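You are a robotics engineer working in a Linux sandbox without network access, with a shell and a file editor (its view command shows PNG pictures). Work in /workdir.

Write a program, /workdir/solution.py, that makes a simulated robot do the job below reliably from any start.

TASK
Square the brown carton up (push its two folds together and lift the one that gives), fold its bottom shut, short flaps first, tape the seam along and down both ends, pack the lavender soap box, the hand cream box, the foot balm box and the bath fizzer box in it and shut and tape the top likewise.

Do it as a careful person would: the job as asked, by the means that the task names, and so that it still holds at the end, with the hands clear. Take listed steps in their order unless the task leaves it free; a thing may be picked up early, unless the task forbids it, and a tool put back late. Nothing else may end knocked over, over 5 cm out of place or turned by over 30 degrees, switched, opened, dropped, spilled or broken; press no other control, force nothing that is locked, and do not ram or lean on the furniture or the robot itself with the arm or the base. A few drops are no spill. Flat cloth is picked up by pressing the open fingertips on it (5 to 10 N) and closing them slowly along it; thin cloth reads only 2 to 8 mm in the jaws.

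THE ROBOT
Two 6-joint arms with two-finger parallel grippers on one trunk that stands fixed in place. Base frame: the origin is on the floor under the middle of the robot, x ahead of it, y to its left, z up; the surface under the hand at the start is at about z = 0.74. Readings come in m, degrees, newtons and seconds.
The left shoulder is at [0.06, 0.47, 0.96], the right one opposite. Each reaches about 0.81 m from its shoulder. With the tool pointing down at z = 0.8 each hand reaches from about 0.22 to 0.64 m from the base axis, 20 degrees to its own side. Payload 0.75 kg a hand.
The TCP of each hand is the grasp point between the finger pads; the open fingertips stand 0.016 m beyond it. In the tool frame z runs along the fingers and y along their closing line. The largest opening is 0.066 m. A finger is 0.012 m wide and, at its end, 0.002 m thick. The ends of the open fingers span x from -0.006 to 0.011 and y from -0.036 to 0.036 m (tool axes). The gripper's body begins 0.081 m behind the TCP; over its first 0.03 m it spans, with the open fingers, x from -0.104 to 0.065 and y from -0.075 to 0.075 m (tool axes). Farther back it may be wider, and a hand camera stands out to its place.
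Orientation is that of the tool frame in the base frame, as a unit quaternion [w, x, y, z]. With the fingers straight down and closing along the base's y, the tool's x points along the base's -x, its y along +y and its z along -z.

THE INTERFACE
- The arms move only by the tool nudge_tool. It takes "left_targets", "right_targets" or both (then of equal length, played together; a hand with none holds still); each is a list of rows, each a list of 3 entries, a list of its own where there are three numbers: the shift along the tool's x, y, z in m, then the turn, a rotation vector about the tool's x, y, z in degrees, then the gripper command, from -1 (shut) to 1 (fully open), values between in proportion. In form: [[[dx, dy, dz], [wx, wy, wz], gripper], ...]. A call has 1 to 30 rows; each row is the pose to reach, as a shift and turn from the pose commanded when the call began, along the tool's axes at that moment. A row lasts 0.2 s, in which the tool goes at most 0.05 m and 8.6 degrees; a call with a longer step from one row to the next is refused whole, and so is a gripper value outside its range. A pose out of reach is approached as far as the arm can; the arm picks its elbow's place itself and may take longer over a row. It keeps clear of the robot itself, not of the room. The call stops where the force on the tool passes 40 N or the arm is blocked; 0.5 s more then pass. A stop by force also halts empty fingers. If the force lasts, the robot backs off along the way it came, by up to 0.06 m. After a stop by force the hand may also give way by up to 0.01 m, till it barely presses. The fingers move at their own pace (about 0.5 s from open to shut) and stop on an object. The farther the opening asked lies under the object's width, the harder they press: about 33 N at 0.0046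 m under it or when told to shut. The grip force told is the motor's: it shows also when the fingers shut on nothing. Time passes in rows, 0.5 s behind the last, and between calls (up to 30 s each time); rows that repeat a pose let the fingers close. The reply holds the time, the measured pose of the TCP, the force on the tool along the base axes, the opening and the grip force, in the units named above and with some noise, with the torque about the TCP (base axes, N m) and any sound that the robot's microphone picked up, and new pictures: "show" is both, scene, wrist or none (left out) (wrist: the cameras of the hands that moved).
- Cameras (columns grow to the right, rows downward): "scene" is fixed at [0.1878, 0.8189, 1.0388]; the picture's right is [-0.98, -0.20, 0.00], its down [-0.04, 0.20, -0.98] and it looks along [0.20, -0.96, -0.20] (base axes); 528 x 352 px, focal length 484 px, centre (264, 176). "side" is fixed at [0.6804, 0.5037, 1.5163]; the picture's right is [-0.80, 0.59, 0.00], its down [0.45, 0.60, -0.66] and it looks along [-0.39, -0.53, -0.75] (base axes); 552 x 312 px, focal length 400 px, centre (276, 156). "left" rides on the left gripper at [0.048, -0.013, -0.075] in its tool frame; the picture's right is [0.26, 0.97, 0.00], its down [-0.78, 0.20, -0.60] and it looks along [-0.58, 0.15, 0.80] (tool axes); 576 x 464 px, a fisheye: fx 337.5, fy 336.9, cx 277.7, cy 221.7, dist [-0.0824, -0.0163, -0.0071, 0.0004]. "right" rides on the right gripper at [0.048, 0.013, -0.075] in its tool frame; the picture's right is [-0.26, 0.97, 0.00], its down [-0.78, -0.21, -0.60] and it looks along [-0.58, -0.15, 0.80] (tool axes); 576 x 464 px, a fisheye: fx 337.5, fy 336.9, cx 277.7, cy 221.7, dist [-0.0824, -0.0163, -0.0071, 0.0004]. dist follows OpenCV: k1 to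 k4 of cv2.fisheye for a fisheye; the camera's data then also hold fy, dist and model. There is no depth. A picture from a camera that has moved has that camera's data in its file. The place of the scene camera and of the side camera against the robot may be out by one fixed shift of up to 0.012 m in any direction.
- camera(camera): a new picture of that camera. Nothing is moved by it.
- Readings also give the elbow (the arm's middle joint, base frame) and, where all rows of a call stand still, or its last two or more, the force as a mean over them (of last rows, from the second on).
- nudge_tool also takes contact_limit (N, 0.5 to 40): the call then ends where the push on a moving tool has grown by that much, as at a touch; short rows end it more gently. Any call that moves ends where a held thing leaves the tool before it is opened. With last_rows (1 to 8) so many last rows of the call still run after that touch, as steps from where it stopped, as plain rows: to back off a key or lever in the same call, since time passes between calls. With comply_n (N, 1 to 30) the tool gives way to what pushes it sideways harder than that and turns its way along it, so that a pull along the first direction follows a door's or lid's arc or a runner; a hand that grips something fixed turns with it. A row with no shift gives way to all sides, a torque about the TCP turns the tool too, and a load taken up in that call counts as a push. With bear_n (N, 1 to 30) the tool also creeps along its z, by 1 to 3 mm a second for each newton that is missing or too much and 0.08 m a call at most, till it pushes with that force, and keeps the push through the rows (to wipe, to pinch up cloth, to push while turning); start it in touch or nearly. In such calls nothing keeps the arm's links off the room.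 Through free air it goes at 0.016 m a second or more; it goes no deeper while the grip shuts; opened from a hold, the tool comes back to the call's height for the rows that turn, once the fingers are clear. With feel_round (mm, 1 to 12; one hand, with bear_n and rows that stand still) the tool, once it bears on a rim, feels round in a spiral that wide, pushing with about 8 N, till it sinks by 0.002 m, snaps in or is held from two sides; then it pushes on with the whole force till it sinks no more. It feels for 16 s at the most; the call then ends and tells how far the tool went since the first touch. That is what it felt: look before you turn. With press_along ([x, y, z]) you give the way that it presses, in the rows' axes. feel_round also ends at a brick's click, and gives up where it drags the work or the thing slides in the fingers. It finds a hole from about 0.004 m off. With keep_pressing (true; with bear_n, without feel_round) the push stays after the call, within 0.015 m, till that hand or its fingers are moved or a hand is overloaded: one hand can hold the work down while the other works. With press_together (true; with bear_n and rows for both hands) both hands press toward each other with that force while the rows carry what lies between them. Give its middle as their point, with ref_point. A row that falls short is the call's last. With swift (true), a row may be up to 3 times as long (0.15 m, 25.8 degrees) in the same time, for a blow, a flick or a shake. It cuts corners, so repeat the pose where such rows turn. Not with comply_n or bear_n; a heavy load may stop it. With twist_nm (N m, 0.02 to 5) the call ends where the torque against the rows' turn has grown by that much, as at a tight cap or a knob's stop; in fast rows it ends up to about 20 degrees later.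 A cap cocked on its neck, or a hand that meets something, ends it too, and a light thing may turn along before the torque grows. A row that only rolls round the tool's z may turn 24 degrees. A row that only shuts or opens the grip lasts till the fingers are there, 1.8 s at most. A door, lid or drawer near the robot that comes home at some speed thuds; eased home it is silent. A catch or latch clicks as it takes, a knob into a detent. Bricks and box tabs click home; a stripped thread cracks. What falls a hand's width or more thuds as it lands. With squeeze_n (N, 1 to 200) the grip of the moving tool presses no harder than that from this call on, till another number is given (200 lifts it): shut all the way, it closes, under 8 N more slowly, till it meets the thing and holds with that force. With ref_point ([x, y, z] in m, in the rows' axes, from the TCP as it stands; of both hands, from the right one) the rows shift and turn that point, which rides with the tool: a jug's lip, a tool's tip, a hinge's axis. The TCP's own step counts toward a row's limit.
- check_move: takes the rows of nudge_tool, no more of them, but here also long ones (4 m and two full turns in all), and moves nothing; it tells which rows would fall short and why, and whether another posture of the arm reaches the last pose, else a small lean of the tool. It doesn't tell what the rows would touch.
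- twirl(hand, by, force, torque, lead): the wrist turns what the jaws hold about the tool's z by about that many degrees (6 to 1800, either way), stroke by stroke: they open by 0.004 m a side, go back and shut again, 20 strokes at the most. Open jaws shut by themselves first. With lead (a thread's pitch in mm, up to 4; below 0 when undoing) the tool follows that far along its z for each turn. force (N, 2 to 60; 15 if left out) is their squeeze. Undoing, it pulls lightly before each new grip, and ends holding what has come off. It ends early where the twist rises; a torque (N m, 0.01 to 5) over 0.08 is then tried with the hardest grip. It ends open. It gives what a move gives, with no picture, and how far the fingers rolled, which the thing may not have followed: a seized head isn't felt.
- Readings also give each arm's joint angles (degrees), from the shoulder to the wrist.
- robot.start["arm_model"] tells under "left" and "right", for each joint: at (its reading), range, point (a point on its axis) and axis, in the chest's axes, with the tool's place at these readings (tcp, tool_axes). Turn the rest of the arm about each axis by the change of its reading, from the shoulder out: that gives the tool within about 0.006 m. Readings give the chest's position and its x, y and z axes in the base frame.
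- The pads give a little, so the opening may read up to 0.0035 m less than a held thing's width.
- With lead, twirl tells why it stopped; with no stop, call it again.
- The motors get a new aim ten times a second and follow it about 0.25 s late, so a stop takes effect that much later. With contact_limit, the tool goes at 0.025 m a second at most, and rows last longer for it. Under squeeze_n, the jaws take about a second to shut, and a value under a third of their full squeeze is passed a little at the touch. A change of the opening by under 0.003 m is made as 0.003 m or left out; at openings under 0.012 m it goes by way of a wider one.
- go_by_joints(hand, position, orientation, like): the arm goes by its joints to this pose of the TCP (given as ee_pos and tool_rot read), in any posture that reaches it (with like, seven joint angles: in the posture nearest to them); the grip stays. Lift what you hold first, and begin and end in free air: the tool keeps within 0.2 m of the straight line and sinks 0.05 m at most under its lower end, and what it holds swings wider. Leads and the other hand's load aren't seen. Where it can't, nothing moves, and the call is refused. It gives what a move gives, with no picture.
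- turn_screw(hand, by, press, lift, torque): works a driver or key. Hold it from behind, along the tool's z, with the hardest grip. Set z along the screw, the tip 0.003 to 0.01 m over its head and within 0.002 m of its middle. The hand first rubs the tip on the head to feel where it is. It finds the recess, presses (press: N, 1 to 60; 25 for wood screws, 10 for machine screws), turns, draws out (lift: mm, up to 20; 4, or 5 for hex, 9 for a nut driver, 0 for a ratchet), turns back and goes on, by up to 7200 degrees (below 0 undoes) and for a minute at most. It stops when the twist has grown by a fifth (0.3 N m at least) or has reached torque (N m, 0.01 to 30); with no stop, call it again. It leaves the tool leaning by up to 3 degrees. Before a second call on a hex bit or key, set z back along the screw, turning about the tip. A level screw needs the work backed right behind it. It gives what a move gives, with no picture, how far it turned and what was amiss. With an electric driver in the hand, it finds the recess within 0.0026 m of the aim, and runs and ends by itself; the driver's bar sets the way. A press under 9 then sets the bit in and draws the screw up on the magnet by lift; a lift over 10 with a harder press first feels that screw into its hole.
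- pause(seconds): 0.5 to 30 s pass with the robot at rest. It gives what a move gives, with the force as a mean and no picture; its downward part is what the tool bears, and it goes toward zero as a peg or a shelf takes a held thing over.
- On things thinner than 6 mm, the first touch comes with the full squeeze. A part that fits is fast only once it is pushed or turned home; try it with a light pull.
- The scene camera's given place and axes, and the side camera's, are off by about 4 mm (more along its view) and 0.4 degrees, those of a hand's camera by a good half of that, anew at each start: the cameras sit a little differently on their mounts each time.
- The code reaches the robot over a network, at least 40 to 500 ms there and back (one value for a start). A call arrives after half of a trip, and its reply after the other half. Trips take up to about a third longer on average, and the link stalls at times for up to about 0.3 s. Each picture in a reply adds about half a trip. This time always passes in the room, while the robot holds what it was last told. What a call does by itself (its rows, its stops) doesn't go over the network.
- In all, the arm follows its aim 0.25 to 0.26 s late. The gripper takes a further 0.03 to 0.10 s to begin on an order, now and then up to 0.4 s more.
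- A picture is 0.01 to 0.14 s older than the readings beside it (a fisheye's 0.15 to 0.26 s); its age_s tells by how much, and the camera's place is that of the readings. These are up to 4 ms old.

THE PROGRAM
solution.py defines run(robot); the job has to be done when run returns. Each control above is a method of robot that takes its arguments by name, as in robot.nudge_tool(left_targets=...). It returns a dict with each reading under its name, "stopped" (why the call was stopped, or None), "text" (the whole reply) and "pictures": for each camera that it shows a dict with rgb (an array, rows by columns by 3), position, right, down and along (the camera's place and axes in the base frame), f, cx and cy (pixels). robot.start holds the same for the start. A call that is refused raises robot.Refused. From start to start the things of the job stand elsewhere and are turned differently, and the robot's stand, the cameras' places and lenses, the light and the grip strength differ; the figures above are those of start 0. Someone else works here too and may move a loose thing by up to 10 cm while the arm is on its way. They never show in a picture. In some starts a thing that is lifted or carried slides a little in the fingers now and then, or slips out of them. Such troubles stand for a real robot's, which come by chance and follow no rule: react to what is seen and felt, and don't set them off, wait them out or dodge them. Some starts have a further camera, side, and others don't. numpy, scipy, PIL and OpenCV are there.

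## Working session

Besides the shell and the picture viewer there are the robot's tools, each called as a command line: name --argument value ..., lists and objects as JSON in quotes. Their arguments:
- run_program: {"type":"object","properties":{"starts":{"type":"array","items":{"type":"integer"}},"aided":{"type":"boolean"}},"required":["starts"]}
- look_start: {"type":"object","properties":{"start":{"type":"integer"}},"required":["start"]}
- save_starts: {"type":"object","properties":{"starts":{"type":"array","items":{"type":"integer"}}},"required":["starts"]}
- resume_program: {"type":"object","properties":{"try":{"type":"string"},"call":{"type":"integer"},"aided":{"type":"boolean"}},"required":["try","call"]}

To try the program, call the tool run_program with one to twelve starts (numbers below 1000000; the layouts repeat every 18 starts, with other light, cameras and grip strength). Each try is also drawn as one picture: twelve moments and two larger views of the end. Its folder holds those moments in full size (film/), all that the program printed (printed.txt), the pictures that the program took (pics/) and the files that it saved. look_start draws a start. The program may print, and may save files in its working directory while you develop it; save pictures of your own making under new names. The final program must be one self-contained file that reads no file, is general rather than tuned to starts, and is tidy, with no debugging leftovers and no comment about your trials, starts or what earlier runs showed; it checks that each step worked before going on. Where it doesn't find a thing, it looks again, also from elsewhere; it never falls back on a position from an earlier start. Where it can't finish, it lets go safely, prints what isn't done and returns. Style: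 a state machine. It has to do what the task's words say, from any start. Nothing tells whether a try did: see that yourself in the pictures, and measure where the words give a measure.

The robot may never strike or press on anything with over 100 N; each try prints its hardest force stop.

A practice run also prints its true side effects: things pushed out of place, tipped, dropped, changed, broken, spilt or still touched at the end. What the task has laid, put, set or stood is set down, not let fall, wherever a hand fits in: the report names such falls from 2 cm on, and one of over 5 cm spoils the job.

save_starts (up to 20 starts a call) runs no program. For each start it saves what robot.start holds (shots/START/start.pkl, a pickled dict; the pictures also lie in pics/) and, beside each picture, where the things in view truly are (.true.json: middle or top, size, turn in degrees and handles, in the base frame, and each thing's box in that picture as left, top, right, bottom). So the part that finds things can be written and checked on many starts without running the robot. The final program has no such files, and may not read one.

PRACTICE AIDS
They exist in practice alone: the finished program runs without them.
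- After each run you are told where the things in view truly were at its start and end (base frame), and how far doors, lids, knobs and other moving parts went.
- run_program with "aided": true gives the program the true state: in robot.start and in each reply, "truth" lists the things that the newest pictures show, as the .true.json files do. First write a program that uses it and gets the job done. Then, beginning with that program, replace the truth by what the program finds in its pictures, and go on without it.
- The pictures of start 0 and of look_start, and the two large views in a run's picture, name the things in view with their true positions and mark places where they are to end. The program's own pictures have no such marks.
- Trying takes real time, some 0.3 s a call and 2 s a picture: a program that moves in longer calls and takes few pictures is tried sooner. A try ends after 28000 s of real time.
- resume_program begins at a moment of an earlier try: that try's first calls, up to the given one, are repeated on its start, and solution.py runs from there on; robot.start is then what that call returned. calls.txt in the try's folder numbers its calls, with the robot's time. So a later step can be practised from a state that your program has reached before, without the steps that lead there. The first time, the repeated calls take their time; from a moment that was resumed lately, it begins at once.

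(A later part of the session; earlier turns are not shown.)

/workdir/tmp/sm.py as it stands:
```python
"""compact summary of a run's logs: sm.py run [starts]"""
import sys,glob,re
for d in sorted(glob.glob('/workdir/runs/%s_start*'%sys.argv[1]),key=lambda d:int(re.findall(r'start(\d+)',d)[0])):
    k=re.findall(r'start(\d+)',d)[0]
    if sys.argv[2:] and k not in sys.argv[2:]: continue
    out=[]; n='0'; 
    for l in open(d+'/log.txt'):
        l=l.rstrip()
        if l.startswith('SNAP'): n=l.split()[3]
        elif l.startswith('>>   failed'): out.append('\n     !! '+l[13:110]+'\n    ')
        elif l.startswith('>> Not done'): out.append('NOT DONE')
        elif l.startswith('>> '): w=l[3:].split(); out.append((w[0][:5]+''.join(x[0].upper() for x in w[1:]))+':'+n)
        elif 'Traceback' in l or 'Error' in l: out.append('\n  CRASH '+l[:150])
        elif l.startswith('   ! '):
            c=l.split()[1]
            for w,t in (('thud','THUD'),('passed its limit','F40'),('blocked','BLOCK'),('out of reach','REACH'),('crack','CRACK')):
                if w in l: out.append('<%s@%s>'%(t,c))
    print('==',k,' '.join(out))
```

```bash
cd /workdir; cat src/70_bench.py src/60_carton.py
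```

```text
# ----------------------------------------------------------- the workbench

PARKED = {"left": Pose((0.30, 0.42, 1.06), aim(0)), "right": Pose((0.30, -0.45, 1.06), aim(0))}
LOW_THINGS = Block(Pose(), (-1, -2, 0), (2, 2, TABLE + 0.06))


class Workbench(Rig):
    """The arms with what is known of the things on the table, and the ways to find, reach and shift these."""

    def __init__(self, robot):
        super().__init__(robot)
        self.table, self.flat, self.carton, self.tray, self.gun = LOW_THINGS, None, None, None, None
        self.boxes, self.views, self.sightings = {}, [], []

    # Keeping clear.

    def obstacles(self, *without):
        """All that is not in a hand. Until the small things have been found, one layer stands for them."""
        if self.gun is None:
            return [STAND, self.table, LOW_THINGS]
        things = {name: [Block(place, *box_block(BOXES[name]))] for name, place in self.boxes.items()}
        things["tray"] = [Block(self.tray, *TRAY_BLOCK)]
        things["tape gun"] = [Block(self.gun, *part) for part in GUN_PARTS]
        things["carton"] = self.carton.blocks() if self.carton else [Block(self.flat, *FLAT_BLOCK)]
        without += (self.left.holds, self.right.holds)
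        return [STAND, self.table] + [block for name, blocks in things.items() if name not in without for block in blocks]

    def clearance(self, points, *without):
        return min(block.distance(points) for block in self.obstacles(*without))

    def ease(self, plan, *without, besides=()):
        """How comfortably a plan can be carried out: 1 is ample, 0 is not at all."""
        tracks = []
        for hand, _, poses in plan:
            tracks.append(best_track(self.arms[hand], poses))
            if tracks[-1] is None:
                return 0.0
        blocks, least = self.obstacles(*without) + list(besides), min(1.0, *map(comfort, tracks))
        for (hand, points, _), track in zip(plan, tracks):
            for q in track:
                least = min(least, Space(self.arms[hand], blocks, points).room(q) / 0.015)
                if least <= 0:
                    return 0.0
        return least

    def space(self, hand):
        arm = self.arms[hand]
        return Space(arm, [TABLE_TOP] + self.obstacles(), np.vstack([hand_points(arm.opening), arm.load]), self.arms[OTHER[hand]])

    def travel(self, hand, goal):
        """Bring an arm round all obstacles into a posture. An idle other arm makes way if it has to."""
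        other = self.arms[OTHER[hand]]
        for _ in range(3):
            route = self.space(hand).route(goal)
            if not route and not other.holds and other.target.gap(PARKED[other.hand])[0] > 0.02:
                self.park(other.hand)
                route = self.space(hand).route(goal)
            expect(route, f"the {hand} hand finds no way to {np.round(self.arms[hand].place(goal).p, 3)}")
            stopped = self.swing(hand, route)
            if stopped != FELL_SHORT:
                break
        expect(not stopped, f"the {hand} hand was stopped on its way: {stopped}")

    def go(self, hand, poses, opening=None):
        """Bring a hand to the first of these poses, in a posture that reaches the others too."""
        track = best_track(self.arms[hand], poses, -0.5)
        expect(track, f"the {hand} hand cannot reach {np.round(poses[0].p, 3)}")
        if opening is not None and opening != self.arms[hand].opening:
            self.grip(hand, opening, 2)
        self.travel(hand, track[0])

    def park(self, hand):
        self.go(hand, [PARKED[hand]])

    def rise(self, *hands, height=0.06):
        """Stop pressing and go straight up."""
        self.move(**{hand: [self.arms[hand].pose, self.arms[hand].pose.shifted(0, 0, height)] for hand in hands}, speed=0.08)

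    def work(self, touch, frame, *stages, **options):
        """Take both hands through some stages of a piece of work."""
        stopped = self.move(*both(touch, frame, *stages), **options)
        if stopped and "left the tool" in stopped:
            stopped = self.move(*both(touch, frame, stages[-1]), **options)
        expect(not stopped or "left the tool" in stopped, f"the hands were stopped: {stopped}")

    # Finding things.

    def inspect(self, hand, points, count=1):
        """Pictures of some points from different sides, taken with little travel."""
        arm, views = self.arms[hand], []
        if arm.opening != OPEN:
            self.grip(hand, OPEN, 2)
        postures = viewing_postures(self.space(hand), points, (0.26, 0.39), 30, 0.75)
        while postures and len(views) < count:
            self.travel(hand, min(postures, key=lambda q: np.abs(q - arm.q).max()))
            views.append(self.look(hand))
            postures = [q for q in postures if np.linalg.norm(arm.place(q).p - arm.target.p) > 0.1]
        return views

    def sight(self, hand, name, count):
        """Look at the flat carton or the tray from several postures. Returns how many of the looks told its place."""
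        shape, sight = {"flat": (flat_edges()[0][::6], sight_flat), "tray": (TRAY_SHAPE, sight_tray)}[name]
        place, found = getattr(self, name), 0
        self.grip(hand, OPEN, 1)
        space = self.space(hand)
        for q in telling_tour(space, viewing_postures(space, place @ shape, (0.21, 0.35), 70), count + 4):
            self.travel(hand, q)
            view = self.look(hand)
            self.views.append(view)
            camera = sight(view, place)
            if camera is not None:
                self.sightings.append(Sighting(hand, view.joints, view.mount, camera, name))
                found += 1
            if found == count:
                break
        self.park(hand)
        return found

    def forget(self, name):
        """The flat carton or the tray no longer lies where it was sighted."""
        self.sightings = [s._replace(place=f"{name} until {len(self.sightings)}") if s.place == name else s
                          for s in self.sightings]

    def learn(self):
        """Work out the arms' errors, and where the flat carton and the tray lie, from all sightings so far."""
        self.sightings, (errors, places, _) = explain(self.sightings)
        for hand, arm in self.arms.items():
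            arm.q = arm.q + errors[hand][:6] - arm.errors[:6]
            arm.errors = errors[hand]
        for view in self.views:
            view.pose = true_camera(view.hand, view.joints, view.mount, errors[view.hand])
        self.flat, self.tray = places.get("flat", self.flat), places.get("tray", self.tray)

    def find_tray(self, views):
        guess = max((spot_tray(view, self.tray.p, 0.3) for view in views), key=lambda found: found[1])[0]
        guess = moved(guess, 0, 0, 180 * (abs(wrap(guess.yaw - self.tray.yaw)) > 90))
        x, share, _ = fit_outline(views, is_not_mat, lambda x: [moved(guess, *x) @ TRAY_SHAPE], vec(0.02, 0.02, 6), crisp=False)
        expect(share > 0.4, "the tray does not show")
        self.tray = moved(guess, *x)

    def find_boxes(self, views, names):
        """Find these boxes on the tray or round it, with more pictures if need be."""
        for name in names:
            for reach in (0.17, 0.3, 0.4):
                place, score = find_box(views, BOXES[name], self.tray.p, reach, self.table)
                if score > 0.25:
                    break
                views = self.inspect("left", self.tray @ TRAY_SHAPE, 3)
            expect(score > 0.25, f"the {name} does not show")
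            self.boxes[name] = place

    def find_gun(self, views):
        """Find the tape gun in these pictures or in new ones."""
        for _ in range(3):
            place, share = max(map(spot_gun, views), key=lambda found: found[1], default=(None, 0))
            if share > 0.4:
                self.gun = fit_gun(views, place)[0]
                return
            views = self.inspect("right", (self.gun or on_table(0.44, -0.52, 0)) @ np.vstack(GUN_SHAPE), 2)
        raise Trouble("the tape gun does not show")

    def find_carton(self, skew=3.0, guesses=()):
        """Measure the opened carton with two pictures, from the hands that are free."""
        hands = [hand for hand in HANDS if not self.arms[hand].holds]
        for enough in (0.55, 0.45, 0.38):
            views = [view for hand in hands for view in self.inspect(hand, self.carton.points(), 2 // len(hands))]
            expect(views, "there is no view of the carton")
            carton, share, _ = max((guess.search(views, skew) for guess in (self.carton, *guesses)), key=lambda fit: fit[1])
            if share > enough:
                self.carton = carton
                return
        raise Trouble("the carton does not stand as it should")

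    # Shifting things.

    def put_back(self, hand):
        """Set what a hand holds down where it belongs."""
        arm = self.arms[hand]
        self.go(hand, [arm.source.shifted(0, 0, 0.17), arm.source])
        self.move(**{hand: arm.source.shifted(0, 0, 0.05)}, speed=0.05)
        self.move(**{hand: arm.source}, speed=0.025, hold=1, contact_limit=15)
        self.grip(hand, min(arm.width + 0.028, OPEN), 3, squeeze_n=200)
        arm.holds, arm.load = None, NO_LOAD
        self.rise(hand, height=0.1)

    def slide(self, way, grips, force, *without):
        """Press on a thing and take it along a way. grips: for each hand, points on the thing and tool axes to choose from.

        Returns False, with nothing moved, if a hand cannot follow the way."""
        paths = {hand: easiest((dragging(way, point, R, force) for point, R in choices),
                               lambda path: self.ease([(hand, hand_points(SHUT), path)], *without))
                 for hand, choices in grips.items()}
        if not all(paths.values()):
            return False
        for hand, path in paths.items():
            self.go(hand, path, SHUT)
        self.move(**{hand: path[1] for hand, path in paths.items()}, speed=0.06)
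        self.settle(*paths)
        self.move(**{hand: path[2] for hand, path in paths.items()}, speed=0.025, hold=1)
        self.move(**{hand: path[3:] for hand, path in paths.items()}, speed=0.06, turn=20, hold=1)
        self.rise(*paths, height=0.07)
        return True

    def slide_tray(self, goal):
        """Slide the tray, with what is on it, by a fingertip near its middle."""
        own = ("tray", *self.boxes)
        way = slide_way(self.tray, goal, lambda place: self.clearance(place @ block_points(*TRAY_BLOCK), *own))
        expect(way, "there is no way to slide the tray")
        boxes = [Block(place, *box_block(BOXES[name])) for name, place in self.boxes.items()]
        spots = sorted(product(np.arange(-0.07, 0.071, 0.005), np.arange(-0.04, 0.041, 0.005), [TRAY_FLOOR]), key=np.linalg.norm)
        fingers = hand_points(SHUT)
        for hand, gap in product(HANDS, (0.008, 0.004)):
            axes = [aim(heading, 8, roll) for heading in (SIDE[hand] * 45, SIDE[hand] * 90, 0) for roll in (90, -90, 180)]
            grips = ((spot, R) for spot in spots for R in axes
                     if all(box.distance(placed(FINGERTIP, R, self.tray @ spot) @ fingers) > gap for box in boxes))
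            if self.slide(way, {hand: islice(grips, 60)}, 12, *own):
                self.boxes = {name: goal @ self.tray.inv() @ place for name, place in self.boxes.items()}
                self.tray = goal
                return
        raise Trouble("neither hand can slide the tray")

    def pinch(self, hands, flaps, rims, bend=0):
        """Take the carton by a flap, lead it through some rims and let go. Returns False if no hand can."""
        plan = easiest(pinching_plans(self.carton, hands, flaps, rims, bend), lambda plan: self.ease(plan, "carton"))
        if not plan:
            return False
        hand, _, path = plan[0]
        arm = self.arms[hand]
        self.park(OTHER[hand])
        self.go(hand, path, OPEN)
        self.settle(hand, within=0.003)
        expect(not self.move(**{hand: path[1]}, speed=0.05), "the hand met something on its way to the flap")
        self.settle(hand, within=0.003)
        self.grip(hand, SHUT)
        expect(arm.width > 0.0005, "the fingers missed the flap")
        stopped = self.move(**{hand: path[2:-1]}, speed=0.07, turn=22, hold=1)
        self.grip(hand, OPEN, 3)
        self.move(**{hand: arm.target @ Pose((0, 0, -0.036))}, speed=0.06)
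        expect(not stopped, f"moving the carton was stopped: {stopped}")
        self.carton = self.carton.at(standing(rims[-1], self.carton.depth))
        return True

    def carton_room(self, rim):
        """How well the carton would stand there: 1 is well on the table and clear of everything."""
        carton = self.carton.at(rim)
        return min(self.table.depth([rim.p]) / 0.01 - 5, self.clearance(carton.points(), "carton") / 0.015)

    def carry_carton(self, goal):
        """Take the carton by a flap to a place, or as far toward it as one grip reaches."""
        carton, loaded = self.carton, len(self.boxes) < len(BOXES)
        way = slide_way(carton.rim, goal, lambda rim: self.clearance(carton.at(rim).points(), "carton"))
        expect(way, "there is no way for the carton")
        upright = [k for k in range(4) if abs(carton.angles[k]) < 30]
        for count in (10, 8, 6, 4, 2):
            lifted = [rim.shifted(0, 0, 0.002 if loaded else 0.008) for rim in [carton.rim] + way[:count]]
            if self.pinch(HANDS, upright, [carton.rim] + lifted + [way[count - 1].shifted(0, 0, -0.001)]):
                return
        raise Trouble("neither hand can move the carton")

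    def place_carton(self, ease, best, turns=range(-20, 21, 5)):
        """Unless ease(carton) is good where it stands, bring the carton to the nearest place to the best one where it is."""
        def worth(rim):
            value = ease(self.carton.at(rim))
            return value > 0 and min(value, self.carton_room(rim))

        self.carton = self.carton.facing(best.yaw)
        if worth(self.carton.rim) > 0.6:
            return
        places = [moved(best, x, y, yaw) for x in np.arange(-0.09, 0.1, 0.01) for y in np.arange(-0.1, 0.1, 0.0125) for yaw in turns]
        goal = easiest((standing(place, self.carton.depth) for place in by_distance(places, best)), worth)
        expect(goal, "there is no place on the table for the next step")
        for _ in range(4):
            self.carry_carton(goal)
            self.find_carton()
            self.carton = self.carton.facing(best.yaw)
            if worth(self.carton.rim) > 0.3 * worth(goal):
                return
        raise Trouble("the carton could not be brought to its place")


# ------------------------------------------------------ the squared carton
# Its frame, the rim, lies in the middle of the opening that is worked on: z points out of it, x along the length.
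# Flaps 0 and 2 are the long ones, at +y and -y; 1 and 3 the short ones, at -x and +x. Their angles grow inward.

BODY, FLOOR = vec(0.1035, 0.0735, 0.101), -0.0955
ON_FLAPS, ON_BOTTOM = 0.1715, 0.1045  # from the rim to the carton's other end


class Carton:
    def __init__(self, rim, depth, angles=(0, 0, 0, 0), skew=0.0):
        self.rim, self.depth, self.angles, self.skew = rim, depth, np.array(angles, float), skew

    def at(self, rim):
        return Carton(rim, self.depth, self.angles)

    def facing(self, yaw):
        """The same carton, its frame turned half round if that is nearer to a yaw."""
        if abs(wrap(self.rim.yaw - yaw)) <= 90:
            return self
        return Carton(self.rim @ Pose(R=rot_z(180)), self.depth, np.roll(self.angles, 2))

    def stands(self):
        return self.rim.R[2, 2] > 0.5

    def mishaps(self, taped):
        """The other ways in which the carton may stand after a step that was left unfinished."""
        if not self.stands():
            flat = self.rim @ lying(self.skew).inv()
            return [Carton(flat @ lying(skew), ON_FLAPS, skew=skew) for skew in (0, 25, 50)] + [Carton(standing(self.rim, ON_FLAPS), ON_FLAPS)]
        if taped and self.depth == ON_FLAPS:
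            return [Carton(standing(self.rim, ON_BOTTOM), ON_BOTTOM)]
        return [Carton(self.rim, self.depth, (long, short) * 2) for long, short in ((-70, 0), (0, 0), (-60, 80), (0, 80), (45, 90), (90, 90))]

    def hinge(self, k):
        """A flap's frame in the rim's: x along its hinge, z toward its edge, y out of its outer face."""
        return Pose(R=rot_z(90 * k)) @ Pose((0, LENGTH / 2, -BOARD) if k % 2 else (0, WIDTH / 2, 0), rot_x(self.angles[k]))

    def pieces(self):
        """The long walls, the end walls and the flaps, each as a frame in the rim's and two corners."""
        return ([(Pose(), (-LENGTH / 2, -BODY[1], -self.depth), (LENGTH / 2, BODY[1], 0)),
                 (Pose(), (-BODY[0], -WIDTH / 2, BOARD - self.depth), (BODY[0], WIDTH / 2, -BOARD))]
                + [(self.hinge(k), (-half, 0, 0), (half, BOARD, FLAP)) for k, half in enumerate((0.097, 0.067) * 2)])

    def parts(self):
        c, s = cos_sin(self.skew)
        sheared = self.rim @ Pose((0, (c - 1) * BODY[1], 0), np.array([[1, s, 0], [0, c, 0], [0, 0, 1]]))
        return [sheared @ (frame @ corners_of(low, high)) for frame, low, high in self.pieces()]

    def points(self):
        return self.rim @ np.vstack([frame @ block_points(low, high, 0.04) for frame, low, high in self.pieces()])

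    def blocks(self):
        return [Block(self.rim @ frame, low, high) for frame, low, high in self.pieces()]

    def fit(self, views, skew=3.0):
        """The carton near this one that best fits the views, the share of its outline that does, and that outline's length."""
        def varied(x):
            return Carton(moved(self.rim, *x[:3]), self.depth, self.angles + x[4:], self.skew + x[3])

        spread = vec(0.015, 0.015, 6, skew, 10, 10, 10, 10)
        x, share, count = fit_outline(views, is_card, lambda x: varied(x).parts(), spread)
        return varied(x), share - 0.08 * np.maximum(np.abs(x / spread)[3:] - 2, 0).sum(), count

    def search(self, views, skew=3.0):
        """Like fit, for a carton that may stand anywhere near by: tried where it would show all over as card."""
        middle = self.rim @ vec(0, 0, -self.depth / 2)
        points = 0.95 * (self.points() - middle)
        shifts = np.array(list(product(np.arange(-0.156, 0.16, 0.012), np.arange(-0.156, 0.16, 0.012), [0])))
        images = [cv2.blur(view.evidence(is_card), (7, 7)) for view in views]
        places = []
        for turn in range(-90, 90, 10):
            grid = middle + shifts[:, None] + points @ rot_z(turn).T
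            scores = sum(view.sample(image, grid) for view, image in zip(views, images)).mean(1)
            places.append((scores.max(), Pose(middle + shifts[scores.argmax()], rot_z(turn)) @ Pose(-middle) @ self.rim))
        places.sort(key=lambda place: -place[0])
        fits = [Carton(rim, self.depth, self.angles, self.skew).fit(views, skew) for rim in [self.rim] + [rim for _, rim in places[:3]]]
        return max(fits, key=lambda fit: fit[1])

    def pinch(self, k, lean, roll, bend):
        """The tool pose, in the rim's frame, that holds a flap by its edge and bends it a little."""
        return self.hinge(k) @ Pose(R=rot_x(bend)) @ Pose((0, BOARD / 2, FLAP - 0.011), aim(0, lean, roll))


def lying(skew):
    """The bottom's rim in the frame of the flat carton, when that has been opened to within so much of square."""
    return Pose((BODY[1] * cos_sin(skew)[1], -BODY[2] / 2, BODY[1]), rot_x(90))


def standing(place, depth):
    """The rim of a carton that stands at a place on the table."""
    return Pose((*place.p[:2], TABLE + depth), rot_z(place.yaw))


def tumbled(carton, axle, R, lift):
    """The rim of a carton that is turned about a point of its own, which stays over its place, just off the table."""
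    rim = placed(axle, R, carton.rim @ axle)
    return rim.shifted(0, 0, TABLE + lift - np.vstack(carton.at(rim).parts())[:, 2].min())
```

```bash
cd /workdir; cat src/61_touches.py src/25_space.py; cat tmp/ed.py; cat dev/g1.py dev/cfg.py
```

```text
# ------------------------------------------------------------ the touches
# Each function gives the touch of one hand in one piece of work, for some stage of that work. A plan is a list of
# (hand, points of the hand, poses): the poses that the work takes a hand through, for finding a place to do it in.

BACK_CORNER, FRONT_CORNER = vec(-0.002, 0, 0.016), vec(0.010, 0, 0.016)
SIDE = {"left": -1, "right": 1}


def both(touch, frame, *stages):
    return [[touch(frame, hand, *stage) for stage in stages] for hand in HANDS]


def plan_for(openings, paths):
    return [(hand, hand_points(opening), path) for hand, opening, path in zip(HANDS, openings, paths)]


def foremost(R, direction):
    """The corner of a fingertip that meets a surface first."""
    return max((BACK_CORNER, FRONT_CORNER), key=lambda corner: (R @ corner) @ direction)


def dragging(way, point, R, force):
    """A shut hand comes down on a point of a thing, presses on it and takes it along a way."""
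    spots = [place @ point for place in way]
    pulls = [vec(0, 0, -force) + 0.35 * force * unit(b - a + 1e-9) for a, b in zip(spots, spots[1:])]
    return ([Touch(Pose(), FINGERTIP, R, spots[0] + (0, 0, 0.065)), Touch(Pose(), FINGERTIP, R, spots[0] + (0, 0, 0.008)),
             Touch(Pose(), FINGERTIP, R, spots[0], (0, 0, -force))]
            + [Touch(Pose(), FINGERTIP, R, spot, pull) for spot, pull in zip(spots[1:], pulls)])


# Squaring, in the flat carton's frame. `near` is where the left hand has found the near fold.

def backstop(flat, x, z, push=0, press=0):
    """The left fingertips behind the near fold."""
    return Touch(flat, (0.004, -0.002, 0.016), aim(0, 41, -90), (x, 0, z), (push, 0, -press))


def poke(flat, x, z, push=0, press=0):
    """The right fingertips against the far fold."""
    return Touch(flat, BACK_CORNER, aim(180, 36), (x, 0, z), (-push, 0, -press))


def far_fold(near, angle):
    """The far fold's x and z when the end walls stand at an angle."""
    return vec(near + LENGTH, BOARD) + WIDTH * np.array(cos_sin(angle))


def lift_fold(flat, near, angle, force):
    at = far_fold(near, angle)
    return poke(flat, *at, *force * unit(at - (near, BOARD)))


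UPPER_FINGER = vec(0.004, 0.034, 0.016)


def straddle(flat, near, angle, push=0, press=0, back=0.0, up=0.0):
    """The right hand astride the far fold, one finger on top of the carton."""
    x, z = far_fold(near, angle) + (back - np.interp(angle, (68, 90), (0.071, 0.058)), BOARD + up)
    return Touch(flat, UPPER_FINGER, aim(180, 22, 90), (x, 0, z), (-push, 0, -press))


def squaring_plan(flat):
    left = [backstop(flat, x, z) for x, z in ((-0.109, 0.04), (-0.112, 0.003), (-0.085, 0.003), (-0.16, 0.09))]
    right = [poke(flat, 0.248, 0.04), poke(flat, 0.25, 0.007)] + [lift_fold(flat, -0.09, a, 0) for a in (30, 60, 90, 35)]
    return plan_for((SHUT, OPEN), (left, right))


def straightening_plan(flat, first):
    left = [backstop(flat, x, z) for x, z in ((-0.125, 0.03), (NEAR_FOLD, 0.003), (-0.16, 0.09))]
    right = [straddle(flat, NEAR_FOLD, first, back=0.025, up=0.05)] + [straddle(flat, NEAR_FOLD, a) for a in (first, 94, 115, 136)]
    return plan_for((SHUT, OPEN), (left, right))


SWING_BEND = -15


def swinging_up(carton, goal):
    """The rims through which the lying carton swings up to stand at a place, bottom upward."""
    axle = vec(0, 0, -BODY[2] / 2)
    shift, turn = (goal.p - carton.rim @ axle) * (1, 1, 0), wrap(goal.yaw - carton.rim.yaw)
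    rims = [tumbled(carton, axle, rot_z(t * turn) @ carton.rim.R @ rot_x(-90 * t), 0.015).shifted(t * shift)
            for t in np.linspace(0, 1, 8)[1:]]
    return [carton.rim] + rims + [rims[-1].shifted(0, 0, -0.017)]


def pinching_plans(carton, hands, flaps, rims, bend=0):
    """The ways to take the carton by a flap and lead it through some rims. The flap may be bent at first."""
    back, blocks = Pose((0, 0, -0.036)), carton.blocks()
    for lean, k, roll, hand in product((15, -15, 0, -30, 30, -42, 42), flaps, (180, 0), hands):
        path = [rim @ carton.pinch(k, lean, roll, part) for rim, part in zip(rims, np.linspace(bend, 0, len(rims)))]
        if all(block.distance(path[0] @ HAND_BODY) > 0.01 for block in blocks):
            yield [(hand, hand_points(OPEN), [path[0] @ back] + path + [path[-1] @ back])]


# The flaps, in the rim's frame, which has its x toward the robot and so its y toward the robot's right.

def crease(carton, hand, angle, radius, opening, off=0.0, force=0):
    """One finger pushes a short flap in; the other stays outside the wall, so that shutting them creases it."""
    end, (c, s) = -SIDE[hand], cos_sin(angle)
    lean, aside = (18, 0.02) if max(carton.angles[::2]) < -45 else (10, -0.018)
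    R, normal = aim(90 + 90 * end, np.interp(angle, (0, 90), (10, 5)), 90) @ rot_y(-lean), vec(end * c, 0, s)
    at = vec(end * (LENGTH / 2 - radius * s), aside * np.sign(R[1, 0]), radius * c - BOARD) + (0.0045 + off) * normal
    return Touch(carton.rim, (0, -end * np.sign(R[0, 1]) * opening / 2, 0.016), R, at, -force * normal)


def creasing_plan(carton):
    return plan_for((0.054, 0.054), both(crease, carton, (0, 0.08, 0.054, 0.012), (0, 0.055, 0.054), (90, 0.04, 0.054),
                                         (150, 0.035, 0.02)))


def fold(rim, hand, angle, radius, off=0.0, force=0):
    """The fingertips push a long flap over from its outer side."""
    side, (c, s) = SIDE[hand], cos_sin(angle)
    R, normal = aim(90 if side < 0 else -55, np.interp(angle, (-80, -20), (60, 42))), vec(0, side * c, s)
    if side > 0:
        radius = min(radius, np.interp(angle, (45, 90), (0.1, 0.035)))
    at = vec(0.062 if side < 0 else 0.035, side * (WIDTH / 2 - radius * s), radius * c) + (BOARD + off) * normal
    return Touch(rim, foremost(R, -normal), R, at, -force * normal)


def hold_seam(rim, twist, tip, force):
    """The open left hand turns about one fingertip till the other stands on the second long flap."""
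    R, finger = rot_z(twist) @ rot_y(-tip) @ aim(90, 42), vec(0, 0.034, 0)
    point = FRONT_CORNER + finger * (tip > 0)
    return Touch(rim, point, R, vec(0.028, -0.027, BOARD) + R @ (point - FRONT_CORNER - finger), (0, 0, -force))


def hold_down(rim, height, force=0):
    """The left hand on the carton's edge, beside the way of the tape gun."""
    return Touch(rim, FRONT_CORNER, aim(90, 48), (0, -0.06, BOARD + height), (0, 0, -force))


def folding_plan(rim, first):
    left, right = both(fold, rim, (first, 0.1, 0.015), (first, 0.055, 0.015), (max(first, 0), 0.055), (90, 0.043))
    held = hold_seam(rim, 42, 0, 0)
    left += [hold_seam(rim, 21, 0, 0), held, held.shifted(0, 0, 0.07), held.toward(hold_down(rim, 0.06), 0.5), hold_down(rim, 0)]
    return plan_for((OPEN, SHUT), (left, right))


def spread(rim, hand, angle, radius=0.05, off=0.0, force=0):
    """The fingertips push a long flap outward from its inner side."""
    side, (c, s) = SIDE[hand], cos_sin(angle)
    normal = vec(0, side * c, -s)
    corner = BACK_CORNER + (0.012 * np.clip((angle - 90) / 30, 0, 1), 0, 0)
    at = vec(0, side * (WIDTH / 2 + radius * s), radius * c) - (0.001 + off) * normal
    return Touch(rim, corner, aim(-90 * side, 15, 180), at, force * normal)


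def spreading_plan(rim):
    return plan_for((OPEN, OPEN), both(spread, rim, (0, 0.105, 0.012), (0,), (90,), (150,)))


FLIP_AXLE = vec(0, 0, -0.0425)


def flipped(carton, angle, lift):
    return tumbled(carton, FLIP_AXLE, carton.rim.R @ rot_y(-angle), lift)


def flip(carton, hand, angle, lift, gap=0.0, force=0):
    """The carton is squeezed between the hands; it turns on the left fingertip as the right hand rolls.

    The right fingertips grip only while they stand nearly square to the wall, so that hand tilts no sooner than the table demands."""
    side, rim = SIDE[hand], flipped(carton, angle, lift)
    if hand == "left":
        rim, R = placed(FLIP_AXLE, carton.rim.R, rim @ FLIP_AXLE), aim(90, 60)
    else:
        tilt = np.interp((rim @ FLIP_AXLE)[2] - TABLE, (0.046, 0.054, 0.066, 0.1), (26, 18, 14, 6))
        R = np.array([[0.0, -1, 0], [0, 0, -1], [1, 0, 0]]) @ rot_z(30) @ rot_y(tilt)
    return Touch(rim, BACK_CORNER, R, FLIP_AXLE + (0, side * (BODY[1] + gap), 0), (0, -side * force, 0))


def flipping_plan(carton):
    return plan_for((SHUT, OPEN), both(flip, carton, (0, 0, 0.03), *[(a, 0.02) for a in range(0, 181, 45)], (180, 0, 0.04)))


# --------------------------------------------------------------- free space

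def block_points(low, high, spacing=0.025):
    """Points on the faces of a block."""
    axes = [np.linspace(a, b, 2 + int((b - a) / spacing)) for a, b in zip(low, high)]
    points = np.stack(np.meshgrid(*axes), -1).reshape(-1, 3)
    return points[np.any((points == low) | (points == high), axis=1)]


def corners_of(low, high):
    return np.array(list(product(*zip(low, high))), float)


class Block:
    """An obstacle: a block between two corners in a frame."""

    def __init__(self, frame, low, high):
        self.to_local, self.low, self.high = frame.inv(), np.array(low, float), np.array(high, float)

    def distance(self, points):
        local = self.to_local @ points
        beyond = np.maximum(self.low - local, local - self.high)
        return (np.linalg.norm(np.maximum(beyond, 0), axis=-1) + np.minimum(beyond.max(-1), 0)).min()


TABLE_TOP = Block(Pose(), (-1, -2, 0), (2, 2, TABLE))
STAND = Block(Pose(), (-0.4, -0.62, 0), (0.165, 0.62, 0.83))
HAND_BODY = np.vstack([block_points(*corners) for corners in (
    ((-0.017, -0.075, -0.1), (0.026, 0.075, -0.072)), ((0.03, -0.022, -0.085), (0.065, 0.022, -0.065)),
    ((-0.104, -0.03, -0.125), (-0.05, 0.03, -0.083)), ((-0.035, -0.035, -0.2), (0.035, 0.035, -0.1)))])


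def hand_points(opening):
    """Points on a hand with its fingers this far apart, in the tool frame."""
    finger = [(x, side * (opening / 2 + y), z)
              for t in np.linspace(0, 1, 4) for x in (-0.002 - 0.023 * t, 0.010 + 0.022 * t)
              for y in (0, 0.002 + 0.022 * t) for z in [0.016 - 0.066 * t] for side in (-1, 1)]
    return np.vstack([finger, HAND_BODY])


def limb_points(arm, q):
    """Points on the middle line of the upper arm and the forearm."""
    elbow, wrist, _ = links(arm.hand, q)
    t = np.linspace(0, 1, 8)[:, None]
    return np.vstack([SHOULDER[arm.hand] + t[3:] * (elbow - SHOULDER[arm.hand]), elbow + t * (wrist - elbow)])


class Space:
    """What one arm, with what it carries, has to keep clear of."""

    def __init__(self, arm, blocks, points, other=None):
        self.arm, self.blocks, self.points = arm, blocks, points
        self.other = other and (cKDTree(other.target @ np.vstack([hand_points(other.opening), other.load])),
                                cKDTree(limb_points(other, other.q)))

    def room(self, q):
        """The least distance to anything at these joint angles."""
        hand, limbs = self.arm.place(q) @ self.points, limb_points(self.arm, q)
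        if joint_margin(q) < 3 or (limbs[-1] - SHOULDER[self.arm.hand])[:2] @ cos_sin(q[0]) < 0.08:
            return -1.0
        gaps = [min(block.distance(hand), block.distance(limbs) - 0.035) for block in self.blocks]
        gaps.append(np.hypot(*(hand[hand[:, 2] < 1.05] - SHOULDER[self.arm.hand])[:, :2].T).min(initial=1) - 0.09)
        gaps.append(np.linalg.norm(hand[::4, None] - limbs[None, :4], axis=-1).min() - 0.05)
        if self.other:
            for tree, thick in zip(self.other, (0.015, 0.05)):
                gaps += [tree.query(hand)[0].min() - thick, tree.query(limbs)[0].min() - thick - 0.035]
        return min(gaps)

    def passable(self, a, b, margins):
        """Whether the way by the joints from a to b keeps margins that may be less near its two ends."""
        count = 2 + int(np.abs(b - a).max() / 3)
        for t in sorted(np.linspace(0, 1, count), key=lambda t: abs(t - 0.5)):
            steps = np.array([t, 1 - t]) * (count - 1)
            if self.room(a + t * (b - a)) < min(0.025, *(np.array(margins) + 0.002 * steps)):
                return False
        return True

    def route(self, goal):
        """Postures that lead to the goal, or None."""
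        arm, start = self.arm, self.arm.q

        def leaving(q, back, height):
            """Draw back along the fingers, then go up."""
            drawn = arm.place(q) @ Pose((0, 0, -back))
            return [arm.solve(drawn, q), arm.solve(drawn.shifted(0, 0, height), q)]

        exits = ((0, 0), (0, 0.05), (0.03, 0), (0, 0.12), (0.03, 0.08), (0, 0.2))
        outs, ins = ([leaving(q, *exit) for exit in exits] for q in (start, goal))
        ways = [a + b[::-1] for a in outs for b in ins]
        ways += [outs[RANDOM.integers(5)] + [(start + goal) / 2 + RANDOM.normal(0, 22, 6) - (0, 20, 0, 0, 0, 0)]
                 + ins[RANDOM.integers(5)][::-1] for _ in range(200)]
        for way in ways:
            if any(q is None for q in way):
                continue
            stops = [start] + [q for q, before in zip(way + [goal], [start] + way) if np.abs(q - before).max() > 0.2]
            margins = [min(0.025, self.room(q) - 0.003) for q in stops]
            if min(margins) >= min(margins[0], margins[-1], 0.012) and all(
                    self.passable(*stops[i:i + 2], margins[i:i + 2]) for i in range(len(stops) - 1)):
                return stops[1:] or [goal]
        return None


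def comfort(track):
    """How well postures keep off the joints' stops, a stretched elbow and a straight or whirling wrist: under 0 is too near."""
    if any(q is None or q[4] * track[0][4] < 0 for q in track):
        return -1.0
    whirl = np.abs(np.diff(track, axis=0)).max(initial=0)
    return min((80 - whirl) / 20, *(min((joint_margin(q) - 6) / 6, (q[2] - 22) / 16, (abs(q[4]) - 9) / 8) for q in track))


def best_track(arm, poses, least=0.0):
    """The joint angles through a row of poses in the better of the wrist's two postures; None if neither will do."""
    q, tracks = arm.solve(poses[0]), []
    if q is None:
        return None
    for near in sorted((q, np.r_[q[:3], wrap(q[3] + 180), -q[4], wrap(q[5] + 180)]), key=lambda q: abs(q[3])):
        track = []
        for pose in poses:
            near = arm.solve(pose, near)
            if near is None:
                return None
            track.append(near)
        if comfort(track) >= least:
            tracks.append(track)
    return max(tracks, key=lambda track: min(comfort(track), 1) - np.abs(track)[:, 3].max() / 90, default=None)


def by_distance(places, origin):
    return sorted(places, key=lambda place: np.linalg.norm(place.p - origin.p) + 0.002 * abs(wrap(place.yaw - origin.yaw)))


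def easiest(options, ease):
    """The first option with an ease of 1 or more, else the one with the most; None if none is over 0."""
    best, most = None, 0
    for option in options:
        value = ease(option)
        if value >= 1:
            return option
        if value > most:
            best, most = option, value
    return best


def slide_way(start, goal, room):
    """Places through which a thing can be slid from start to goal with room all round; None if there are none."""
    least = min(0.012, room(start) - 0.004, room(goal) - 0.004)
    for spread in np.linspace(0, 0.07, 150):
        stops = [start, moved(start.toward(goal, RANDOM.uniform(0, 1) ** 2), *RANDOM.normal(0, spread, 2), 0), goal]
        way = [a.toward(b, t) for a, b in zip(stops, stops[1:]) for t in np.linspace(0, 1, 6)[1:]]
        if all(room(place) > least for place in way):
            return way
    return None
def sub(f,a,b,n=1):
    import glob
    f=glob.glob('/workdir/src/%s*'%f)[0] if not f.startswith('/') else f
    s=open(f).read(); assert s.count(a)==n,(f,a,s.count(a)); open(f,'w').write(s.replace(a,b))
def between(f,a,b,new):
    "replace from the start of a up to the start of b"
    import glob
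    f=glob.glob('/workdir/src/%s*'%f)[0] if not f.startswith('/') else f
    s=open(f).read(); assert s.count(a)==1,(f,a,s.count(a)); i=s.index(a); j=s.index(b,i+1) if b else len(s); open(f,'w').write(s[:i]+new+s[j:])
"""run the real states with logging; settings in dev/cfg.py"""
from lab import *
import cfg, traceback
J=None
def wrap_method(cls,name,after):
    f=getattr(cls,name)
    def g(*a,**k):
        r=f(*a,**k); after(r,*a,**k); return r
    setattr(cls,name,g)
def draw(view,parts,name):
    im=np.ascontiguousarray(view.rgb).copy()
    for p in outline(view,parts)[1]: cv2.circle(im,(int(p[0]),int(p[1])),1,(255,0,0),-1)
    Image.fromarray(im).save(name)
def fitted(r,c,views,*a,**k):
    n=J.robot.n
    log('   fit#%d'%n,r[0].rim.p,'yaw %.1f skew %.1f'%(r[0].rim.yaw,r[0].skew),np.round(r[0].angles),'share %.2f n %d'%r[1:],'moved',np.round(1e3*(r[0].rim.p-c.rim.p)[:2]))
    if not os.path.exists('fit_%03d.pkl'%n): pickle.dump((c,views,J.robot.truth),open('fit_%03d.pkl'%n,'wb'))
    for v in views: draw(v,r[0].parts(),'f_%03d_%s.png'%(n,v.hand))
def packed(job):
    t=job.robot.truth; U=cfg.true_rim(job)
    for n in BOXES:
        if n not in job.boxes and n in t: log('   ',n,'in carton',np.round(1e3*(U.inv()@np.array(t[n]['centre'])-(0,0,FLOOR))),'yaw %.0f'%wrap(t[n]['yaw']-U.yaw),'tilt',t[n].get('tilt'))
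def things(job,tag):
    tap=job.robot; cams=[c for c in ('side','scene') if c in CAMS]
    pic(job,'scene',tag); t=tap.truth; fr=tap.fresh
    if job.carton is None and job.flat is not None:
        F=true_flat(job); log('   flat true',F.p,'%.1f'%F.yaw,'est-true',np.round((job.flat.p-F.p)*1e3),'%.1f'%(job.flat.yaw-F.yaw))
    elif job.carton is not None:
        try: truth_box(job,off=(0,0,0),cams=cams)
        except Exception as e: log('   no truth box',e)
        c=job.carton; log('   est centre',c.rim@vec(0,0,-.0505),'yaw %.1f skew %.1f'%(c.rim.yaw,c.skew),np.round(c.angles))
    if tag=='set_box' and not job.boxes: packed(job)
    if tag in ('take_stock','clear_tray','return_tray','spread_flaps','look_again'):
        g=t['grey gift tray']; log('   tray true',g['centre'],g['yaw'],'est-true',np.round((job.tray.p-g['centre'])*1e3))
        for n,p in job.boxes.items(): log('   ',n,t[n]['centre'],t[n]['yaw'],np.round((p.p-t[n]['centre'])[:2]*1e3),'%.0f'%(wrap(4*(p.yaw-t[n]['yaw']))/4))
def run(robot):
    global J,CAMS
    J,label=begin(robot); J.robot.verbose=cfg.VERBOSE
    CAMS=getattr(J,'cams',None) or list(robot.start['pictures']); J.cams=CAMS
    wrap_method(Carton,'search',fitted)
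    def init(s,*a):
        Exception.__init__(s,*a); log('   TROUBLE',*a,[f.name for f in traceback.extract_stack() if 'sol.py' in f.filename][-5:]); st(J)
    Trouble.__init__=init
    if hasattr(cfg,'hook'): cfg.hook(J,globals())
    state=getattr(cfg,'FROM',None) or label or 'survey'; first=True
    try:
        while state and (first or state not in cfg.UNTIL):
            if not first: snap(J,state)
            first=False; t0=time.process_time(); was=state
            state=J.step(state); log('   cpu %.1f'%(time.process_time()-t0))
            if was not in ('survey','fetch_gun','tape','pick_box') or state=='draw_back':
                try: things(J,was)
                except Exception as e: log('   things failed',repr(e))
        if state: snap(J,state)
    except Exception: log(traceback.format_exc())
from lab import *
VERBOSE=True
UNTIL=[]
def true_rim(J):
    t=J.robot.truth; W=[np.array(t['brown carton'+w]['centre']) for w in ('',' back wall',' left wall',' right wall')]
    yaw=bearing(W[3]-W[2]); yaw+=180*(abs(wrap(yaw-J.carton.rim.yaw))>90)
    return Pose(np.mean(W,0)+(0,0,.0505),rot_z(yaw))
def gun_truth(J):
    t=J.robot.truth.get('tape gun')
    if 'tape gun' not in J.robot.fresh: return ''
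    g=J.right.pose@(J.stroke.hold if getattr(J,"stroke",None) else GUN_HOLD).inv(); d=unit(np.array(t['centre'])-t['handles'][0]); m=g.R@unit(vec(.093,.018,0))
    w=np.cross(m,d); R=Rotation.from_rotvec(w).as_matrix()@g.R; U=true_rim(J)
    roller=U.inv()@(t['centre']+R@(ROLLER-(0,0,.029)))
    return 'TRUE %s rot %s'%(np.round(1e3*roller),np.round(np.degrees(g.R.T@w)[1:],1))
def tape_pics(J):
    U=J.carton.rim
    for k,(hand,pts) in enumerate((('right',block_points((-.105,-.03,-.05),(-.06,.03,0))),('right',block_points((.06,-.03,-.05),(.105,.03,0))))):
        arm=J.arms[hand]; J.grip(hand,OPEN,2); P=viewing_postures(J.space(hand),U@pts,(.16,.3),150,.9)
        sg=-1 if k==0 else 1
        q=max(P,key=lambda q:sg*unit(U.inv()@(arm.place(q)@arm.lens.mount.p)-(sg*.1,0,0))[0]); J.travel(hand,q); v=J.look(hand)
        grid=np.stack(np.meshgrid(np.arange(-.08,.08,.0005),np.arange(-.07,.21,.0005)),-1); y,s=grid[...,0],grid[...,1]
        G=np.stack([sg*np.where(s<0,.1035,.1035-s),y,np.where(s<0,s+.0035,.0035)],-1)
        im=v.sample(v.rgb,U@G).transpose(1,0,2).copy(); im[:8,::20]=(0,0,255); im[:16,140]=(255,0,0)
        Image.fromarray(np.clip(255*(im/255.)**.75,0,255).astype(np.uint8)).save('t_%03d_%s.png'%(J.robot.n,'far' if k==0 else 'near'))
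def hook(J,G):
    def after(r,t,*a,**k):
        pic(J,'scene')
        log('#%d'%J.robot.n,np.round(t.station*(1e3,1e3,1,1,1)),'err',np.round(1e3*t.error()),'ex',np.round(t.extra),'w %.1f'%(1e3*t.arm.width),'F',np.round(t.rim.R.T@t.arm.force),gun_truth(J))
    G['wrap_method'](Stroke,'correct',after)
    G['wrap_method'](Job,'return_gun',lambda *a:(J.park('left'),tape_pics(J)))
```

```bash
cd /workdir; cat tmp/tp.sh; python3 tmp/sm.py 078; bash tmp/tp.sh 078 0 1 | cut -c1-190; echo ------; bash tmp/tp.sh 078 0 2 | cut -c1-190
```

```text
#!/bin/bash
# tp.sh run start n : the n-th tape stroke's log
awk -v N=$3 '/^>> tape$/{c++; on=(c==N)} /^>> (return gun|draw back)/{on=0} on' /workdir/runs/$1_start$2/log.txt | grep -v "^SNAP\|cpu\|box#\|est centre" | sed 's/  */ /g; s/\. / /g; s/\.\]/]/g' | cut -c1-${W:-150}
== 0 surve:0 calib:16 takeS:102 clearT:104 alignF:123 sightF:134 openF:160 strai:182 standU:204 foldSF:222 foldLF:239 fetchG:271 tape:293 tapeE:324 returG:349 turnO:372 spreaF:402 pickB:433 setB:443 pickB:454 setB:469 pickB:478 setB:490 pickB:500 setB:515 foldSF:533 foldLF:565 fetchG:585 tape:605 tapeE:633 returG:654 clearC:676 returT:686 finis:710
== 1 surve:0 calib:16 takeS:99 clearT:101 alignF:120 sightF:122 openF:149 strai:173 <F40@179> standU:206 
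     !! the fingers missed the flap
     drawB:215 lookA:223 strai:246 
     !! the right hand cannot reach [ 0.44  -0.145  0.881]
     drawB:252 lookA:260 strai:271 
     !! the right hand cannot reach [ 0.443 -0.13   0.879]
     drawB:277 lookA:285 strai:296 
     !! the right hand cannot reach [ 0.443 -0.128  0.877]
     drawB:302 lookA:310 strai:321 
     !! the right hand cannot reach [ 0.444 -0.122  0.885]
     giveU:327 NOT DONE
== 2 surve:0 calib:16 takeS:89 clearT:91 alignF:110 sightF:118 alignF:150 sightF:161 openF:191 strai:213 standU:236 foldSF:256 foldLF:272 fetchG:306 tape:325 tapeE:353 returG:377 turnO:400 spreaF:430 <F40@450> 
     !! the hands were stopped: stopped in row 16 (left hand): the force on the tool passed its limit at 
     drawB:454 lookA:462 spreaF:481 
     !! the carton could not be brought to its place
     drawB:542 lookA:550 spreaF:569 <F40@592> <REACH@592> 
     !! the hands were stopped: stopped in row 16 (left hand): the force on the tool passed its limit at 
     drawB:596 lookA:604 spreaF:623 
     !! the carton could not be brought to its place
     giveU:683 NOT DONE
== 5 surve:0 calib:16 takeS:80 clearT:82 alignF:104 sightF:113 openF:144 strai:169 standU:191 foldSF:210 foldLF:226 fetchG:259 tape:278 tapeE:309 returG:330 turnO:352 spreaF:382 pickB:417 setB:429 pickB:439 setB:454 pickB:464 setB:475 pickB:485 setB:499 foldSF:516 foldLF:549 fetchG:568 tape:592 tapeE:623 <REACH@636> 
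     !! the tape gun was stopped: a row fell short
     drawB:640 <REACH@643> <REACH@646> lookA:656 foldLF:667 fetchG:688 tape:713 tapeE:743 <REACH@757> 
     !! the tape gun was stopped: a row fell short
     drawB:761 <REACH@764> <REACH@767> <REACH@768> <REACH@769> 
     !! the right hand was stopped on its way: a row fell short
     drawB:773 <REACH@777> <REACH@778> lookA:788 foldLF:799 fetchG:818 tape:849 
     !! the right hand cannot reach [ 0.654 -0.153  1.013]
     drawB:853 lookA:866 foldLF:877 <F40@887> 
     !! the hands were stopped: stopped in row 3 (left hand): the force on the tool passed its limit at 4
     drawB:891 lookA:898 foldLF:909 
     !! the left hand cannot reach [ 0.396 -0.147  0.84 ]
     drawB:919 lookA:927 foldLF:937 <F40@953> 
     !! the hands were stopped: stopped in row 10 (left hand): the force on the tool passed its limit at 
     drawB:957 lookA:965 foldLF:976 
     !! the left hand cannot reach [ 0.401 -0.166  0.805]
     giveU:986 NOT DONE
>> tape
#299 [-128 -42 -3 0 0] err [ 3 0 -3] ex [0 0 0] w 21.6 F [-11 -8 -2] TRUE [-127 -3 -36] rot [ 0.2 -0.8]
 ! 300 heard: rip
 ! 301 heard: rip
#302 [-100 -42 -3 5 0] err [ 6 1 -2] ex [ 0 -1 -2] w 22.3 F [-13 -5 -2] TRUE [-115 -3 -41] rot [0 3]
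 ! 303 heard: rip, rip
#305 [-100 -12 -3 5 0] err [3 0 1] ex [0 0 0] w 22.3 F [-9 -2 -7] TRUE [-115 -4 -13] rot [0.5 3.9]
 ! 306 heard: rip
 ! 309 heard: rip
#310 [-75 16 -3 1 -7] err [ 1 -3 3] ex [0 0 0] w 21.6 F [-2 -2 -1] TRUE [-75 2 14] rot [-0.4 -0.1]
 ! 311 heard: rip
#313 [-45 16 -3 1 -7] err [-2 -2 2] ex [-1 -2 0] w 21.6 F [-5 -5 -1] TRUE [-42 -1 14] rot [0.1 0.1]
 ! 314 heard: rip
#315 [-12 16 -3 1 -7] err [1 0 3] ex [-1 -2 0] w 21.6 F [-7 -5 2] TRUE [-10 -1 15] rot [-0.4 -0.5]
 ! 318 heard: rip
#319 [30 16 -3 1 -7] err [-0 -1 3] ex [-1 -2 0] w 21.6 F [-5 -5 0] TRUE [33 1 14] rot [-0.1 -0.6]
 ! 320 heard: rip, rip
#321 [70 16 -3 1 -7] err [ 2 -1 3] ex [-1 -2 0] w 21.6 F [-6 -5 1] TRUE [69 0 14] rot [-0.1 -0.2]
 ! 322 heard: rip
#323 [96 16 -3 1 -7] err [ 1 -2 3] ex [-1 -2 0] w 21.6 F [-3 -4 1] TRUE [97 1 14] rot [-0.2 -0.5]
>> tape end
#327 [102 16 60 0 -2] err [-1 1 2] ex [-1 -2 0] w 21.6 F [-1 -0 -2] TRUE [92 -1 30] rot [ 0.4 -0.5]
#331 [132 -35 66 0 0] err [ 0 3 -2] ex [ 0 -0 -1] w 21.6 F [-1 1 -2] TRUE [124 -5 -14] rot [ 0.7 -0.3]
 ! 332 heard: rip
#333 [115 -37 66 -5 0] err [-7 5 0] ex [ 0 -0 -1] w 21.6 F [ 7 -3 -6] TRUE [116 -2 -23] rot [-0.8 -1.9]
 ! 334 heard: rip
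#335 [115 -51 66 -5 0] err [-4 5 -1] ex [ 0 -0 -1] w 22.0 F [ 7 -0 -1] TRUE [116 -2 -39] rot [-1 -2.6]
#337 [115 -57 66 -5 0] err [-5 5 -1] ex [ 0 -0 -1] w 22.0 F [ 7 -1 -2] TRUE [116 -0 -45] rot [-1.6 -2.5]
#339 [115 -52 56 -4 0] err [-4 3 1] ex [ 0 -0 -1] w 22.0 F [ 6 -5 -7] TRUE [117 -0 -47] rot [-1 -3.9]
#341 [115 -51 46 -4 0] err [-3 4 -0] ex [ 0 -0 -1] w 22.0 F [ 6 -4 -6] TRUE [117 0 -47] rot [-1.2 -3.6]
 ! 342 heard: snap
#343 [115 -50 36 -4 0] err [-3 5 -3] ex [ 0 -0 -1] w 22.3 F [ 5 -6 -4] TRUE [119 1 -46] rot [-1.8 -4.1]
------
>> tape
#610 [-128 -42 -3 0 0] err [ 2 2 -2] ex [0 0 0] w 21.6 F [-9 -6 -4] TRUE [-130 -2 -36] rot [-0.5 -0.6]
 ! 611 heard: rip
#612 [-100 -42 -3 5 0] err [ 6 1 -4] ex [0 0 0] w 22.0 F [-13 -6 -4] TRUE [-114 -3 -36] rot [0.2 1.5]
 ! 613 heard: rip
#614 [-100 -12 -3 5 0] err [ 3 -0 2] ex [0 0 0] w 22.3 F [-6 -1 -9] TRUE [-115 -3 -13] rot [0.1 2.8]
 ! 615 heard: rip
 ! 618 heard: rip
#619 [-75 16 -3 1 -7] err [ 0 -3 4] ex [0 0 0] w 21.6 F [-7 -6 2] TRUE [-77 5 15] rot [-1 -0.4]
 ! 620 heard: rip
#622 [-45 16 -3 1 -7] err [-3 1 3] ex [-1 -2 0] w 21.6 F [-4 -2 -4] TRUE [-44 2 15] rot [-1.2 -0.2]
#624 [-12 16 -3 1 -7] err [-2 1 4] ex [-1 -2 0] w 21.6 F [-6 -5 -2] TRUE [-11 1 15] rot [-0.7 -0.7]
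 ! 627 heard: rip
#628 [30 16 -3 1 -7] err [-2 0 4] ex [-1 -2 0] w 21.6 F [-5 -6 -2] TRUE [31 2 15] rot [-0.7 -0.5]
#630 [70 16 -3 1 -7] err [ 0 -1 5] ex [-1 -2 0] w 21.6 F [-5 -7 -1] TRUE [68 4 15] rot [-0.9 -0.4]
 ! 631 heard: snap
#632 [96 16 -3 1 -7] err [ 3 -2 5] ex [-1 -2 0] w 21.6 F [-4 -6 -2] TRUE [91 6 14] rot [-0.9 -0.1]
>> tape end
#636 [102 16 60 0 -2] err [-1 1 1] ex [-1 -2 0] w 21.6 F [-3 4 -3] TRUE [91 1 31] rot [-0 -0.8]
#640 [132 -35 66 0 0] err [ 1 2 -2] ex [ 1 1 -0] w 21.6 F [-2 2 -2] TRUE [120 0 -13] rot [ 0.1 -0.8]
 ! 641 heard: rip
#642 [115 -37 66 -5 0] err [-9 5 2] ex [ 1 1 -0] w 22.0 F [ 9 -3 -6] TRUE [116 -3 -27] rot [-0 -2.8]
#644 [115 -41 66 -5 0] err [-7 5 -0] ex [ 1 1 -0] w 22.0 F [ 9 -2 -2] TRUE [116 -2 -30] rot [-0.5 -3.2]
 ! 645 heard: rip
#646 [115 -57 66 -5 0] err [-6 4 1] ex [ 1 1 -0] w 22.0 F [ 6 3 -1] TRUE [116 2 -48] rot [-1 -3.7]
#648 [115 -52 56 -4 0] err [-5 5 -0] ex [ 1 1 -0] w 22.3 F [ 7 -5 -8] TRUE [117 -0 -47] rot [-1.1 -5 ]
```

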